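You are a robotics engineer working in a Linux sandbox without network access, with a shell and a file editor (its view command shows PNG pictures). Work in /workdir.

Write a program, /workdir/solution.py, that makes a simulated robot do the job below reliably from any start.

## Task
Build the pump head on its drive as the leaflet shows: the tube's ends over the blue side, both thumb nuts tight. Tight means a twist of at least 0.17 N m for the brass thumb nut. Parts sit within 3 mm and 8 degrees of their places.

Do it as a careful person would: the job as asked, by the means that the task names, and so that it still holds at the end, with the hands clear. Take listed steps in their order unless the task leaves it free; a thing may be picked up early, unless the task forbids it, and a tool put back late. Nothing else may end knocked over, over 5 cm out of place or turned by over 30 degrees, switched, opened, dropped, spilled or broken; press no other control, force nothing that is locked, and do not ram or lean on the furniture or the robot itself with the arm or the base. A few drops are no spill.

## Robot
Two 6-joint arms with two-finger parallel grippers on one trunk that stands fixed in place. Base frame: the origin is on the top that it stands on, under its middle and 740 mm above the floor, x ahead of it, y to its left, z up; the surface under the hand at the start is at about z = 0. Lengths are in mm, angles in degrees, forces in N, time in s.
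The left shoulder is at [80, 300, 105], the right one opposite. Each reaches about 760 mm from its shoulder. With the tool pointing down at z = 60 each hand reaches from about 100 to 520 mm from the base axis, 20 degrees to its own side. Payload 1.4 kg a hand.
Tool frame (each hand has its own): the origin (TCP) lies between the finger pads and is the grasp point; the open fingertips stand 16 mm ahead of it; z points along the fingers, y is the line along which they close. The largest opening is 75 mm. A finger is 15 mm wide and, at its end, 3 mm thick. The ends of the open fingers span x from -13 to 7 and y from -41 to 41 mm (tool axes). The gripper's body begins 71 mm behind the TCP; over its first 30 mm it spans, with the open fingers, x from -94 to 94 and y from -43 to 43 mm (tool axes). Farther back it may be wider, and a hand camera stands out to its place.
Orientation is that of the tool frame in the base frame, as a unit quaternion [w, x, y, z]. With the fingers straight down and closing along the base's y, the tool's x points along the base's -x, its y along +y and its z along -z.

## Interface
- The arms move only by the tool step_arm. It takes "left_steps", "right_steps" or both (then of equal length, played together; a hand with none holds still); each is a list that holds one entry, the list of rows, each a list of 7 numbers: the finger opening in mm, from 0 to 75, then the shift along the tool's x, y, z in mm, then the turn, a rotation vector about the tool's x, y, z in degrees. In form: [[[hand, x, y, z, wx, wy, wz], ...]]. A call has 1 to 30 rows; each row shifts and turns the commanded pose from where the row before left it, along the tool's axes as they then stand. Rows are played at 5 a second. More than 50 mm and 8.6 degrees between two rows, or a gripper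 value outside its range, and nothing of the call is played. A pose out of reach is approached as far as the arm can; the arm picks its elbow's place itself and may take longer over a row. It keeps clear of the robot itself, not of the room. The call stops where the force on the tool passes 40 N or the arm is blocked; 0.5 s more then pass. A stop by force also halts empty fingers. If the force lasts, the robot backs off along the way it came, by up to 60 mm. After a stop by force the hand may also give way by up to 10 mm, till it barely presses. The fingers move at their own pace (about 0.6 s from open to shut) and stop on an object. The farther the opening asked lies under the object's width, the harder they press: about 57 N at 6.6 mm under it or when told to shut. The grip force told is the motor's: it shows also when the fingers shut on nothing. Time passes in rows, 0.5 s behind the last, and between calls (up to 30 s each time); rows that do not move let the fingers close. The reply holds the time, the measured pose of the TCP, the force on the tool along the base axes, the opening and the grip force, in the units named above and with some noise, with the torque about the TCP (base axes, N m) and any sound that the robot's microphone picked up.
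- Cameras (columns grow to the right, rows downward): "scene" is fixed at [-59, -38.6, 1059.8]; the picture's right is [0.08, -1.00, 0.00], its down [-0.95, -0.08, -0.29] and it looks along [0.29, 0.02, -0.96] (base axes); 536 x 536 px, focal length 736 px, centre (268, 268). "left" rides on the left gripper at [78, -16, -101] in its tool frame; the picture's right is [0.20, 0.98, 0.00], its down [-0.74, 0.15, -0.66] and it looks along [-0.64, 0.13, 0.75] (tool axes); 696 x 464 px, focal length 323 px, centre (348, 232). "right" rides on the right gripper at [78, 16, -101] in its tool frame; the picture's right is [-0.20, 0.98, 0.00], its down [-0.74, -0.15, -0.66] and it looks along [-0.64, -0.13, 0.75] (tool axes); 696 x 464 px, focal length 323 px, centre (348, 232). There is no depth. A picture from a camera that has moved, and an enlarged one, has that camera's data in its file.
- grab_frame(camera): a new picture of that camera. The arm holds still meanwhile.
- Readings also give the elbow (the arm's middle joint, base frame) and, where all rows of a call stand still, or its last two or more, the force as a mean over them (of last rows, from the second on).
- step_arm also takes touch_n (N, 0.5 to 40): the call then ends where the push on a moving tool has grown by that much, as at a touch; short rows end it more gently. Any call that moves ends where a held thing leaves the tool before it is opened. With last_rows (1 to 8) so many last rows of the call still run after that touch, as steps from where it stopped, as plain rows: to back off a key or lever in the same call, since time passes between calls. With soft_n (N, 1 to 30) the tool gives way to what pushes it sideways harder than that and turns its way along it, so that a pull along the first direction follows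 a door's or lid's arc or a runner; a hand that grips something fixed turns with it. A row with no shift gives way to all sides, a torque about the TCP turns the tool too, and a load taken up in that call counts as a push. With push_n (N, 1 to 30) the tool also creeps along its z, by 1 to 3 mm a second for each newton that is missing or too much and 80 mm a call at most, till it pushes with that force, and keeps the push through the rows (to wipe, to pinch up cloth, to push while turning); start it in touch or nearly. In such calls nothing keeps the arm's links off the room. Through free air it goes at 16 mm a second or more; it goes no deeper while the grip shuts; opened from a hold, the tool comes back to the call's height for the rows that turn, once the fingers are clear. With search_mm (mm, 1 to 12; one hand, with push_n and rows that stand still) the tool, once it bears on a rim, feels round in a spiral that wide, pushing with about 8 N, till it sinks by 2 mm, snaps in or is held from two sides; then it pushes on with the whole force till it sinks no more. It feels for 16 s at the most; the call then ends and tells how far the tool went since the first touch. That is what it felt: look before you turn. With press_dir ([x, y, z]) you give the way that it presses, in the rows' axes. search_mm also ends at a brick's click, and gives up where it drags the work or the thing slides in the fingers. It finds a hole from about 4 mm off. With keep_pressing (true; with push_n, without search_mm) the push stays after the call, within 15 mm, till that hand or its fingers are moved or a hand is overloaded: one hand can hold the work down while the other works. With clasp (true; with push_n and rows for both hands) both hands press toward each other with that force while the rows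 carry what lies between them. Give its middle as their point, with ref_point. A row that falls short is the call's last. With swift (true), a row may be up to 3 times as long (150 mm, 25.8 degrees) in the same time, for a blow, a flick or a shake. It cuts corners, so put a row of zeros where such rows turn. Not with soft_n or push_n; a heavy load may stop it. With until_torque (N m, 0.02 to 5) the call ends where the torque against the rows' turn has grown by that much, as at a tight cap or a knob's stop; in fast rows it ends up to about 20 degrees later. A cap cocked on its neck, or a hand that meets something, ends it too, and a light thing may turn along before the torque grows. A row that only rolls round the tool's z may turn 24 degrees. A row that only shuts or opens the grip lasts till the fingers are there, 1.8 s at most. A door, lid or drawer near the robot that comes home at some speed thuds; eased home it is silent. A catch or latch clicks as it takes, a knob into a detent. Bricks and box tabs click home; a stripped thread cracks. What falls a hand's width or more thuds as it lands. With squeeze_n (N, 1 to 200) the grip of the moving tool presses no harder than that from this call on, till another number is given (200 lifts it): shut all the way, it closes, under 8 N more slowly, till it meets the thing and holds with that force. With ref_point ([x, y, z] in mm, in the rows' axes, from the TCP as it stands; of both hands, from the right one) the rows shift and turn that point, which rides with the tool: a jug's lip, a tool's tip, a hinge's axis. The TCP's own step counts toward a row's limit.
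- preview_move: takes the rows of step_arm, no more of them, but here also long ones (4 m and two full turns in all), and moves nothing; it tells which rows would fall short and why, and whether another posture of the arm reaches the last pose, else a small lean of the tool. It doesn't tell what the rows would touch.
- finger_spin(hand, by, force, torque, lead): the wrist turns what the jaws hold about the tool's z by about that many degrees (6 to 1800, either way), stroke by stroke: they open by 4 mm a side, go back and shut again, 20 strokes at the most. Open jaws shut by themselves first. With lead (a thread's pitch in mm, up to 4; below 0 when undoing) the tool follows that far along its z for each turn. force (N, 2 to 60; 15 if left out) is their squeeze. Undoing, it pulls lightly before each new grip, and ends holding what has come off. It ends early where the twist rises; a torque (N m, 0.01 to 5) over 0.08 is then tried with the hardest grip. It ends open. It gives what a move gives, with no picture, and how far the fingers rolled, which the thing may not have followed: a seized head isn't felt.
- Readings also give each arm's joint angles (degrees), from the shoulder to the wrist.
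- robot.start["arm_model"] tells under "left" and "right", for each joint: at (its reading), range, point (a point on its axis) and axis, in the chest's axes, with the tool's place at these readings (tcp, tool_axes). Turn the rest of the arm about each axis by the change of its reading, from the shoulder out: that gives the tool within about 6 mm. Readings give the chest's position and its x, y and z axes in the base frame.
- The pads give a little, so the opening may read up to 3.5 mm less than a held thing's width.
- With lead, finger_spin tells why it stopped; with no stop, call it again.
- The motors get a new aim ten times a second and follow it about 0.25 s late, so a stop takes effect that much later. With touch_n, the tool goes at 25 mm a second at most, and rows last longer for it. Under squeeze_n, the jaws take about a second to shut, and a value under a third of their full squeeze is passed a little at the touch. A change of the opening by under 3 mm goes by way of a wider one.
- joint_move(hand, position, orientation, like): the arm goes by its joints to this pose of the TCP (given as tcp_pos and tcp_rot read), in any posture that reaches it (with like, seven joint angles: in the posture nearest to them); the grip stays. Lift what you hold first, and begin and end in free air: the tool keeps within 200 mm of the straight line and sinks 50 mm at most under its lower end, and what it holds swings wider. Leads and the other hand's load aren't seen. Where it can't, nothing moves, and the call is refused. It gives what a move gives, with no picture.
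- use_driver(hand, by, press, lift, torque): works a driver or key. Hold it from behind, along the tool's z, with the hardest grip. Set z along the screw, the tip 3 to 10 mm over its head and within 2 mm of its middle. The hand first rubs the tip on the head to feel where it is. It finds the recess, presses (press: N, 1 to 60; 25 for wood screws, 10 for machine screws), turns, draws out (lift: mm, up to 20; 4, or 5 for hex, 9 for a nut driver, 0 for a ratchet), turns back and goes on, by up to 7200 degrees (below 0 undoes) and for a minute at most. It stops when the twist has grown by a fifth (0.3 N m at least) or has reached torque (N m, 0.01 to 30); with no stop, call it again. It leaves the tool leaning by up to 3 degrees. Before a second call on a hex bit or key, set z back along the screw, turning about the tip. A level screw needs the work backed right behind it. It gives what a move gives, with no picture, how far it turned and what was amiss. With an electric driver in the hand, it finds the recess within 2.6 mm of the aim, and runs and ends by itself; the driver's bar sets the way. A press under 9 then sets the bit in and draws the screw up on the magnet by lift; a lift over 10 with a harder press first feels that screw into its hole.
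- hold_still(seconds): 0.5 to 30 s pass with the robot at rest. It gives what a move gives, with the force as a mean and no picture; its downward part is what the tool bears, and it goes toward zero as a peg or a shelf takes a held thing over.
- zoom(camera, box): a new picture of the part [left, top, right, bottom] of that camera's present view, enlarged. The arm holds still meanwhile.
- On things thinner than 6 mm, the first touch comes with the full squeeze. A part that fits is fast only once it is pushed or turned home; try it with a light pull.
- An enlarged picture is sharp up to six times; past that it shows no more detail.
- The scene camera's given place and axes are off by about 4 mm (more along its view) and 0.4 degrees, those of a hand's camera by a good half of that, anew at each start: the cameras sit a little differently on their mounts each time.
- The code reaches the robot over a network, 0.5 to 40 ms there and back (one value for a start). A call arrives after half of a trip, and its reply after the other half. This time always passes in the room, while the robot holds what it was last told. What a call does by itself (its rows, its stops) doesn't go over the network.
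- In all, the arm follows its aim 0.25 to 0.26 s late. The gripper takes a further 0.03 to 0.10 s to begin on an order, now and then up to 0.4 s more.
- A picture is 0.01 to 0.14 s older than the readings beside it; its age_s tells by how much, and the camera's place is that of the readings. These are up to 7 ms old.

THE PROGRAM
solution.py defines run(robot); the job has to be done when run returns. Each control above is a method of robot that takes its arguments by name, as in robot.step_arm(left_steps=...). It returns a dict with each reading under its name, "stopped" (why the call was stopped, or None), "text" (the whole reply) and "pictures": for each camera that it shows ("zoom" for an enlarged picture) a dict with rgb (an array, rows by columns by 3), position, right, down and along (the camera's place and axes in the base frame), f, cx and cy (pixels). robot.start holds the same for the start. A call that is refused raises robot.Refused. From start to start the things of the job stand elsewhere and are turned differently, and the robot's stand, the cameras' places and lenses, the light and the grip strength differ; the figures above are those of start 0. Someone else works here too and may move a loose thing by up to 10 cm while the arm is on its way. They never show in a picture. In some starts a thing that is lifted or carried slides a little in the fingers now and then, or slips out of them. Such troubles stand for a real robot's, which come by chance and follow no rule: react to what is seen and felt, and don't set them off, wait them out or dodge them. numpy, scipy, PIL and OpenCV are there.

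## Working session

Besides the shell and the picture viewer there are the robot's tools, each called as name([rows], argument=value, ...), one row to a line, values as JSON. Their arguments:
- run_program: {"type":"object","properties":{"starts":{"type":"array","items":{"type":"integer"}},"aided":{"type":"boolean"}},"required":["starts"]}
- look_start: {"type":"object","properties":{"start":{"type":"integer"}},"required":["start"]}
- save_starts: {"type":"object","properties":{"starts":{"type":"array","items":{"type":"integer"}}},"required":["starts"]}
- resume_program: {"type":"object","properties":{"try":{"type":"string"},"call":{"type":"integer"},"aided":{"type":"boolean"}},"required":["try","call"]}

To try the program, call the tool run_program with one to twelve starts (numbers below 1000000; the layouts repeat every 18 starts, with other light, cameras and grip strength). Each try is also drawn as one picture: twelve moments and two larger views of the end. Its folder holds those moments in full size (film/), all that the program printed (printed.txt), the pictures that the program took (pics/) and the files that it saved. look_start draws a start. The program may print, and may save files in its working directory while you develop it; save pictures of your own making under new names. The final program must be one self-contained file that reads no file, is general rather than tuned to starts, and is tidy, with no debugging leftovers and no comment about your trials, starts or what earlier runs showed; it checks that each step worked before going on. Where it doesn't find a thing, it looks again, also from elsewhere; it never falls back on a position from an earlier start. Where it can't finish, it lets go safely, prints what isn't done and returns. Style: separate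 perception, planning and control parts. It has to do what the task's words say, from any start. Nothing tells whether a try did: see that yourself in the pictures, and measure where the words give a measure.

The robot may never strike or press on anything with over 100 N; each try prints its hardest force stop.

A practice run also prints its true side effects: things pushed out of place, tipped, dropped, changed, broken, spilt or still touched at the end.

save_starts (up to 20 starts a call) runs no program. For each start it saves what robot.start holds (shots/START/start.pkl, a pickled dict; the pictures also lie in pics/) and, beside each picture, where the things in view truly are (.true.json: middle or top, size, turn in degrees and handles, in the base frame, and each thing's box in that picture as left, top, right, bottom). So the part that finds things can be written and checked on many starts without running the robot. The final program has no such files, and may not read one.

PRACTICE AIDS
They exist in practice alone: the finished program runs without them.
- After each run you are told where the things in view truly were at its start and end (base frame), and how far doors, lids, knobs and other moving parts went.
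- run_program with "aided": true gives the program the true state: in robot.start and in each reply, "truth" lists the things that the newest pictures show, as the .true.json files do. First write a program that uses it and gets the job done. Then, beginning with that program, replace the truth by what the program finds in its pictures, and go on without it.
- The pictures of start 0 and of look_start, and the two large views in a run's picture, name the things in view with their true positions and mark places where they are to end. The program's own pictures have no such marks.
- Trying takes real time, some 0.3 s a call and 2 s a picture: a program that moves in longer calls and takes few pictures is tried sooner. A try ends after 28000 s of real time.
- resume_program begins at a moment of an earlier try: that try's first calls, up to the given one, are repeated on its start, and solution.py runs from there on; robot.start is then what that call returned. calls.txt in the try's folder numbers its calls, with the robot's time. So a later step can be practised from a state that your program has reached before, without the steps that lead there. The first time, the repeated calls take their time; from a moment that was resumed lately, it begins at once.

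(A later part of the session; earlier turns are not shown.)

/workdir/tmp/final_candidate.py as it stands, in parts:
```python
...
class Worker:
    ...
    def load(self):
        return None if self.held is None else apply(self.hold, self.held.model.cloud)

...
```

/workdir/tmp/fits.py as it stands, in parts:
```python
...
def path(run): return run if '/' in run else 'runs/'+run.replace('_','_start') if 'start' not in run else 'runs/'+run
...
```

View /workdir/tmp/a.png

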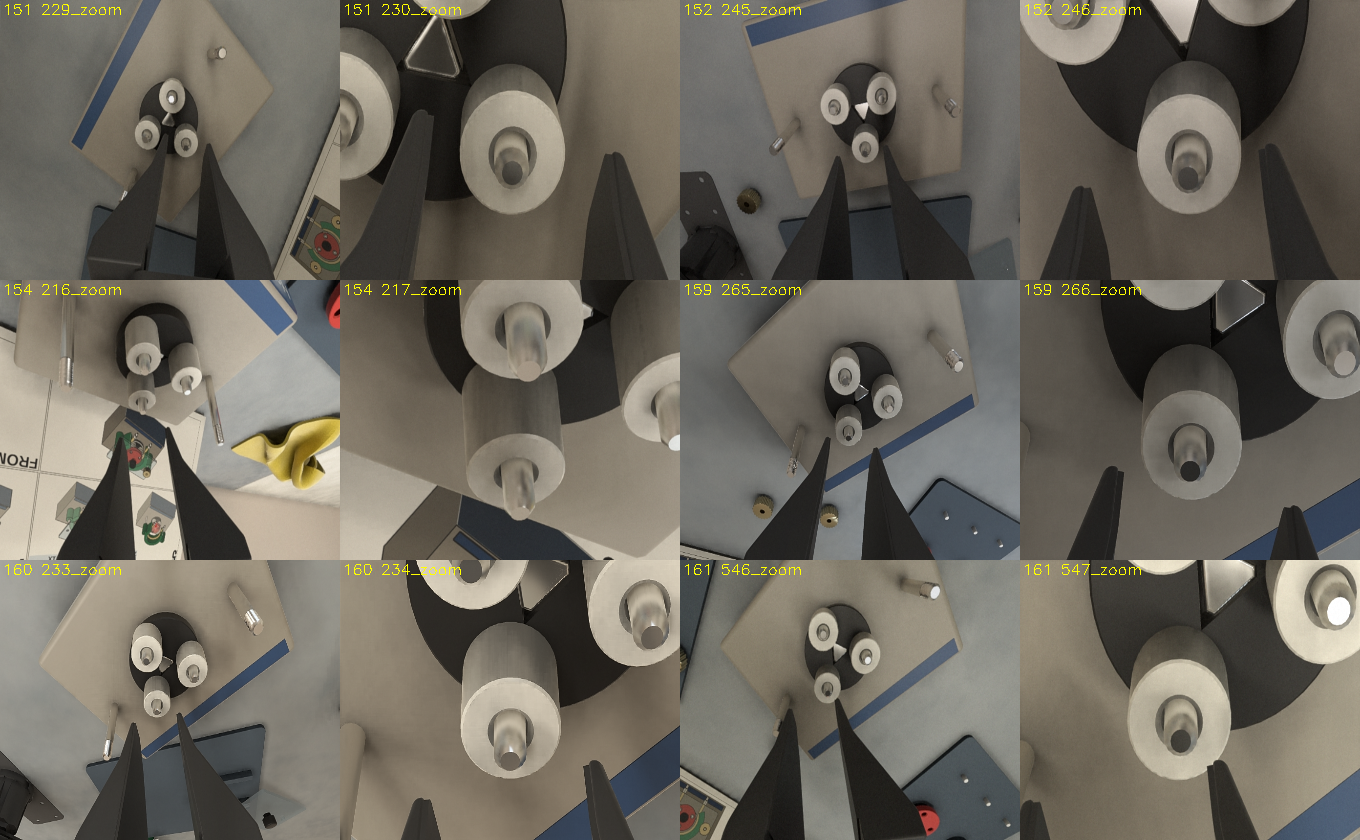

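View /workdir/tmp/b.png

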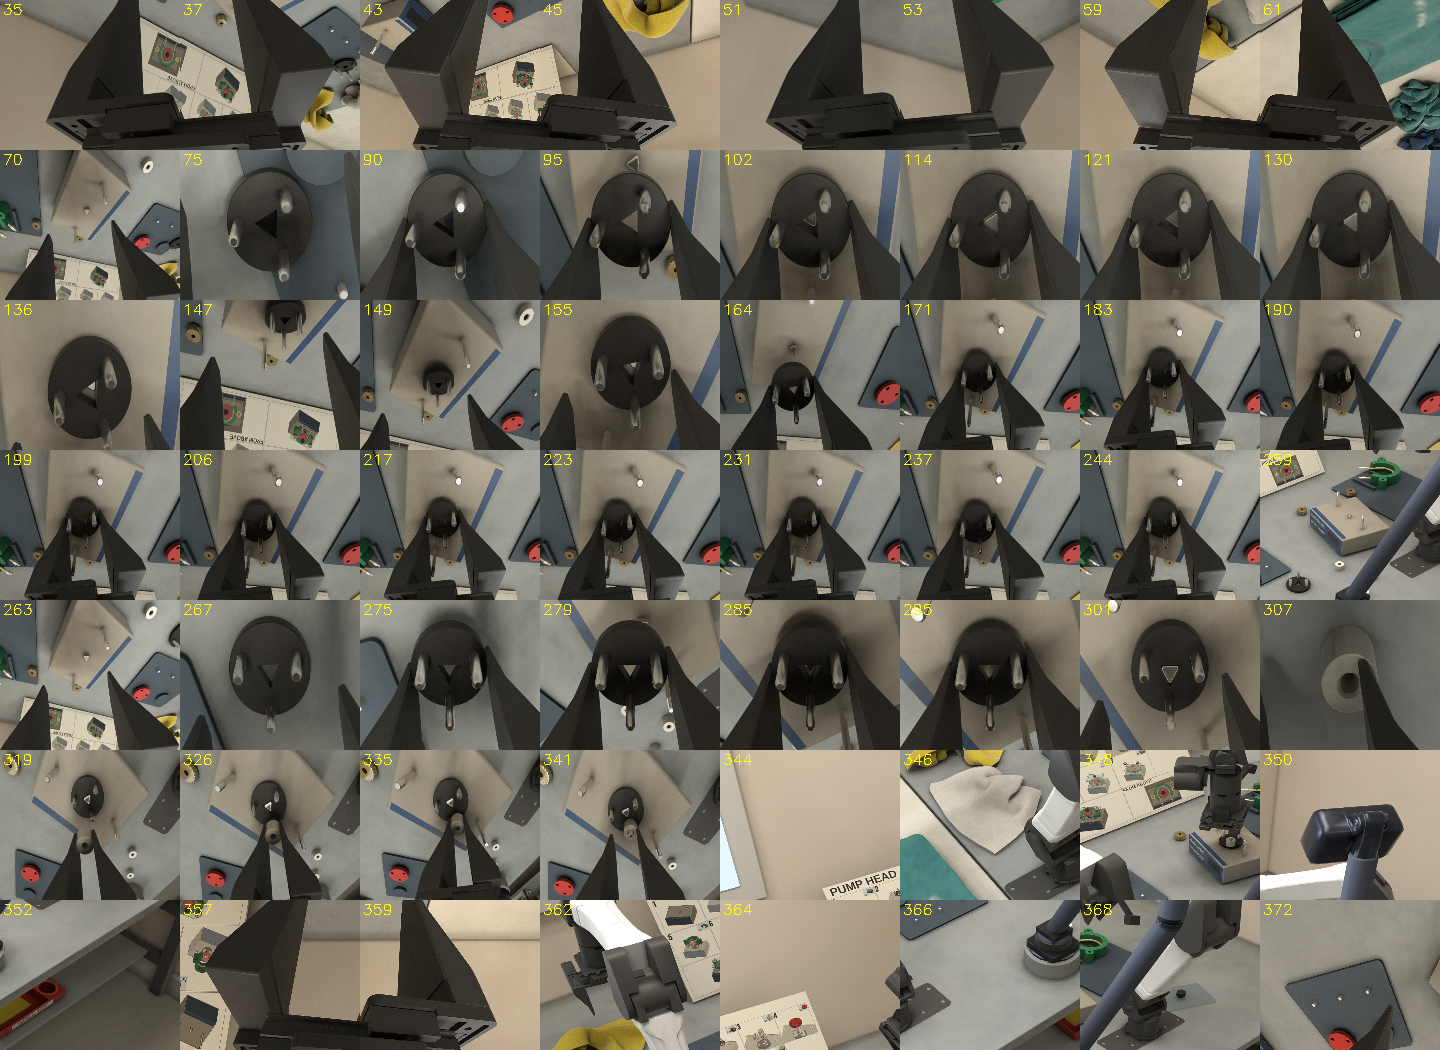

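```bash
cd /workdir
cat > tmp/check3.py <<'E'
import glob, os, cv2, json, numpy as np
def pics(s): return sorted(glob.glob(f'runs/041_start{s}/pics/*.png'), key=lambda f:int(os.path.basename(f).split('_')[0]))
def num(f): return int(os.path.basename(f).split('_')[0])
rows=[]
for s in (151,152,153,154,157,159,160):
    fs=pics(s); cam=np.array(json.load(open(fs[2][:-3]+'json'))['position'])
    pos=[np.array(json.load(open(f[:-3]+'json'))['position']) for f in fs]
    scene=[np.linalg.norm(p-cam)<1 for p in pos]
    # locate_drive: a lone enlarged scene picture
    ks=[i for i in range(20,len(fs)-1) if scene[i] and 'zoom' in fs[i] and not (scene[i-1] and 'zoom' in fs[i-1]) and not (scene[i+1] and 'zoom' in fs[i+1] and num(fs[i+1])==num(fs[i])+1 and scene[i+2] and scene[i+3] and num(fs[i+3])==num(fs[i])+3 and False)]
    print(s,[os.path.basename(fs[i]) for i in ks])
    ks=[i for i in ks if 'scene' not in fs[i-1]] or ks
    k=ks[0]
    tiles=[]
    for f in fs[k-5:k+2]:
        im=cv2.resize(cv2.imread(f),(205,165)); cv2.putText(im,f'{s} {os.path.basename(f)[:-4]}',(2,12),0,0.42,(0,255,255),1); tiles.append(im)
    rows.append(np.hstack(tiles))
cv2.imwrite('tmp/a.png',np.vstack(rows))
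E
python3 tmp/check3.py
```

```text
151 []Traceback (most recent call last):
  File "/workdir/tmp/check3.py", line 13, in <module>
    k=ks[0]
      ~~^^^
IndexError: list index out of range
```

View /workdir/tmp/a.png

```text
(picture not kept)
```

```bash
cd /workdir; cat > tmp/check3.py <<'E'
import glob, os, cv2, json, numpy as np
def pics(s): return sorted(glob.glob(f'runs/041_start{s}/pics/*.png'), key=lambda f:int(os.path.basename(f).split('_')[0]))
def num(f): return int(os.path.basename(f).split('_')[0])
for s in (151,152,153,154,157,159,160):
    fs=pics(s); cam=np.array(json.load(open(f'runs/041_start{s}/pics/000_scene.json'))['position'])
    scene=[np.linalg.norm(np.array(json.load(open(f[:-3]+'json'))['position'])-cam)<3 for f in fs]
    print(s,[os.path.basename(f)[:-4].replace('_zoom','z').replace('_scene','S') for f,c in zip(fs,scene) if c])
E
python3 tmp/check3.py
```

```text
151 ['000S', '003S', '004z', '005z', '006z', '007z', '008z', '009z', '010z', '011z', '012z', '231S', '232S', '271S', '272S', '281z', '293S', '294z', '295z', '296z', '297z', '298z', '299z', '300z', '301z', '302z', '372S', '585S', '586S', '587S', '588S']
152 ['000S', '003S', '004z', '005z', '006z', '007z', '008z', '009z', '010z', '011z', '012z', '131z', '247S', '248S', '249S', '250S']
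153 ['000S', '003S', '004z', '005z', '006z', '007z', '008z', '009z', '010z', '011z', '012z', '511z', '512S', '513z', '514z', '515z', '516z', '517z', '518z', '519z', '520z', '521z']
154 ['000S', '003S', '004z', '005z', '006z', '007z', '008z', '009z', '010z', '011z', '012z', '013S', '014S', '079z', '161S', '162z', '163z', '164z', '165z', '166z', '167z', '168z', '169z', '170z', '218S', '219S', '255S', '256S', '257S', '258S', '529S', '530S', '531S', '532S']
157 ['000S', '003S', '004z', '005z', '006z', '007z', '008z', '009z', '010z', '011z', '012z', '145S', '146S', '235z', '248S', '249z', '250z', '251z', '252z', '253z', '254z', '255z', '256z', '257z']
159 ['000S', '003S', '004z', '005z', '006z', '007z', '008z', '009z', '010z', '011z', '012z', '062z', '122z', '129z', '176S', '177S', '267S', '268S', '269S', '270S', '331z', '379S', '380z', '381z', '382z', '383z', '384z', '385z', '386z', '387z', '388z', '409S', '410z', '411z', '412z', '413z', '414z', '415z', '416z', '417z', '418z']
160 ['000S', '003S', '004z', '005z', '006z', '007z', '008z', '009z', '010z', '011z', '012z', '170S', '235S', '236S', '237S', '238S', '343S', '351z']
```

```bash
cd /workdir; cat > tmp/check3.py <<'E'
import glob, os, cv2, json, numpy as np
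def pics(s): return sorted(glob.glob(f'runs/041_start{s}/pics/*.png'), key=lambda f:int(os.path.basename(f).split('_')[0]))
def num(f): return int(os.path.basename(f).split('_')[0])
rows=[]
for s,k in ((151,281),(152,131),(153,511),(154,79),(157,235),(159,122),(160,351)):
    fs=pics(s); i=[num(f) for f in fs].index(k)
    tiles=[]
    for f in fs[i-5:i+2]:
        im=cv2.resize(cv2.imread(f),(205,165)); cv2.putText(im,f'{s} {os.path.basename(f)[:-4]}',(2,12),0,0.42,(0,255,255),1); tiles.append(im)
    rows.append(np.hstack(tiles))
cv2.imwrite('tmp/a.png',np.vstack(rows))
E
python3 tmp/check3.py
```

```text
(no output)
```

View /workdir/tmp/a.png

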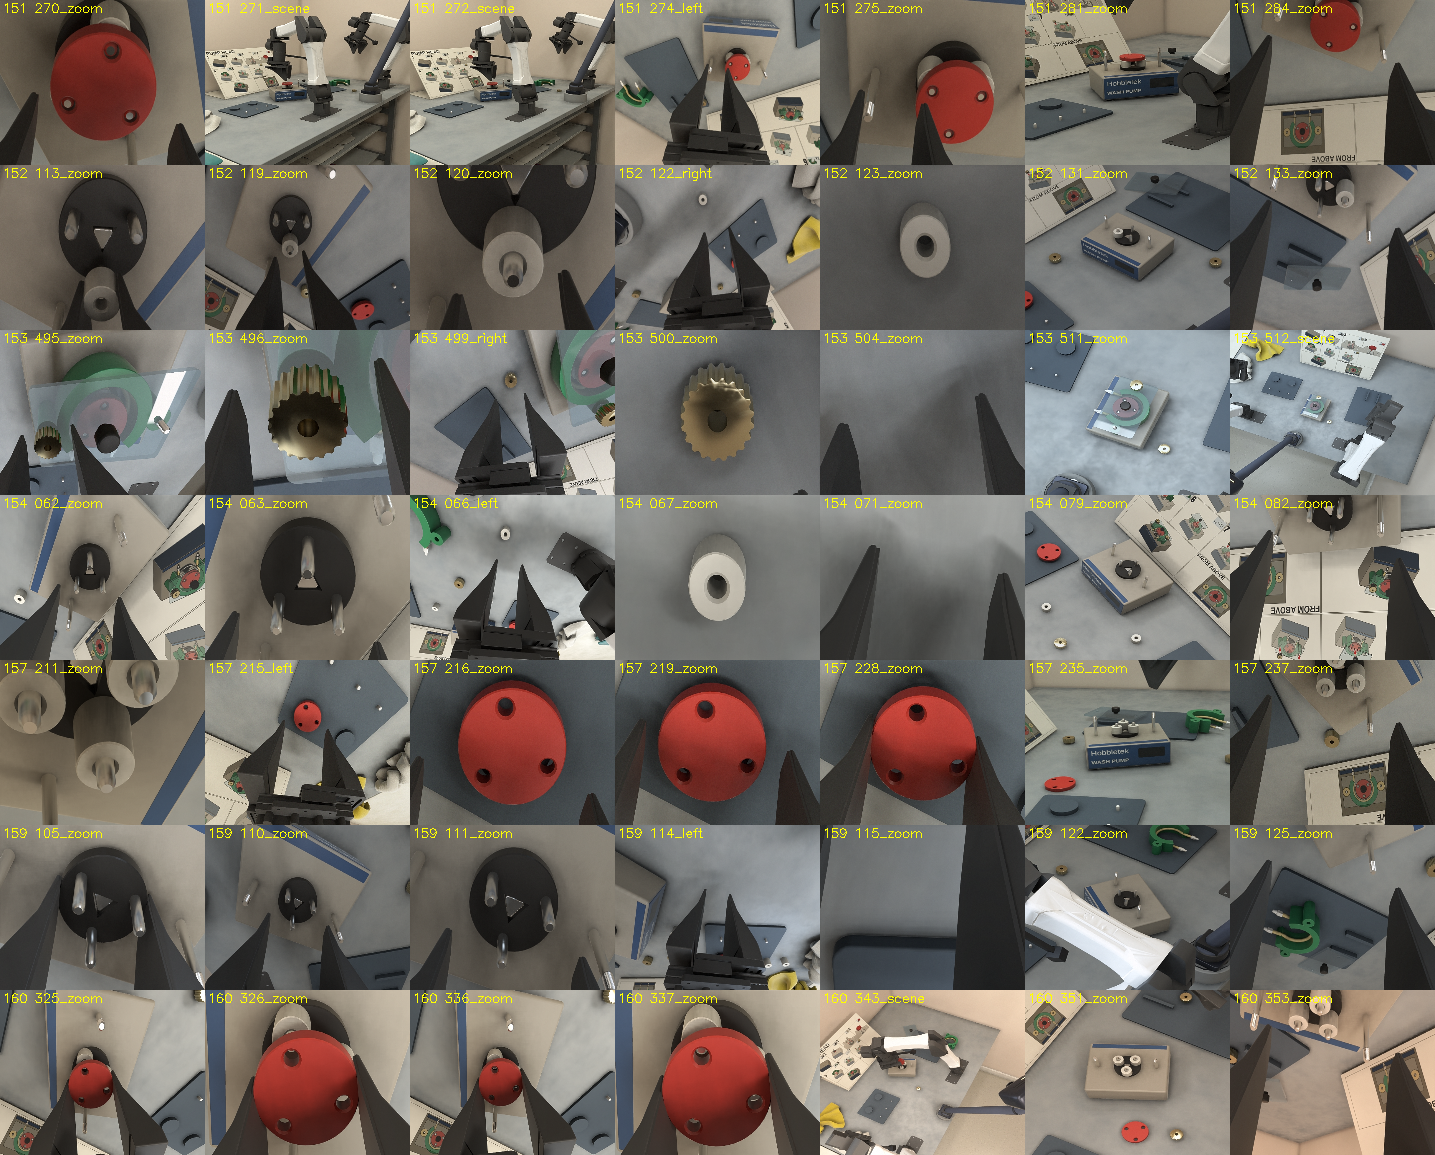

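```bash
cd /workdir; cmp solution.py runs/041_start161/solution.py && echo "solution.py is the version that was run"; head -16 solution.py; grep -n "#" solution.py | cut -c1-150; grep -n -i -E "trial|start [0-9]|earlier run|debug|TODO" solution.py
```

```text
solution.py is the version that was run
"""Builds the pump head on its drive in the leaflet's order: rotor, rollers, disc, track, cover and both thumb nuts.

Perception finds each thing by fitting the edges of its model to the pictures. Planning chooses arms, grasps and free
ways by their costs. Control carries the plans out, measures the outcome of each step and tries again after a setback.
Lengths are in millimetres and angles in degrees; a pose or frame is a 4 x 4 matrix, and a posture six joint angles.
"""
import copy
import functools
import itertools
import math

import cv2
import numpy as np
from scipy.spatial import ConvexHull, KDTree
from scipy.spatial.transform import Rotation

22:# ---------------------------------------------------------------- geometry
160:# ---------------------------------------------------------------- shapes
223:# What an edge looks like: the colour mix that is higher on its inner side. ANY takes every step in colour.
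521:# ---------------------------------------------------------------- perception: pictures and model fitting
783:# ---------------------------------------------------------------- perception: finding things on the table
1007:# ---------------------------------------------------------------- perception: cameras
1095:# ---------------------------------------------------------------- planning: free space and paths
1103:# The robot keeps its hands off itself by rough shapes: balls (x, y, z, radius) in tool axes, and round-ended rods.
1251:# ---------------------------------------------------------------- planning: grasps and seats
1500:# ---------------------------------------------------------------- planning: where to look
1540:# ---------------------------------------------------------------- control: one arm
1709:# ---------------------------------------------------------------- control: an arm with its camera
1798:    # -- moving about
1869:    # -- looking
1978:    # -- taking and leaving
2058:    # -- building
2168:# ---------------------------------------------------------------- control: the job
2182:    # -- finding things
2270:    # -- choosing
2333:    # -- doing
1214:        """A way between two postures as (tightness, stops): straight, over cruising postures, or else bent by trial."""
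```

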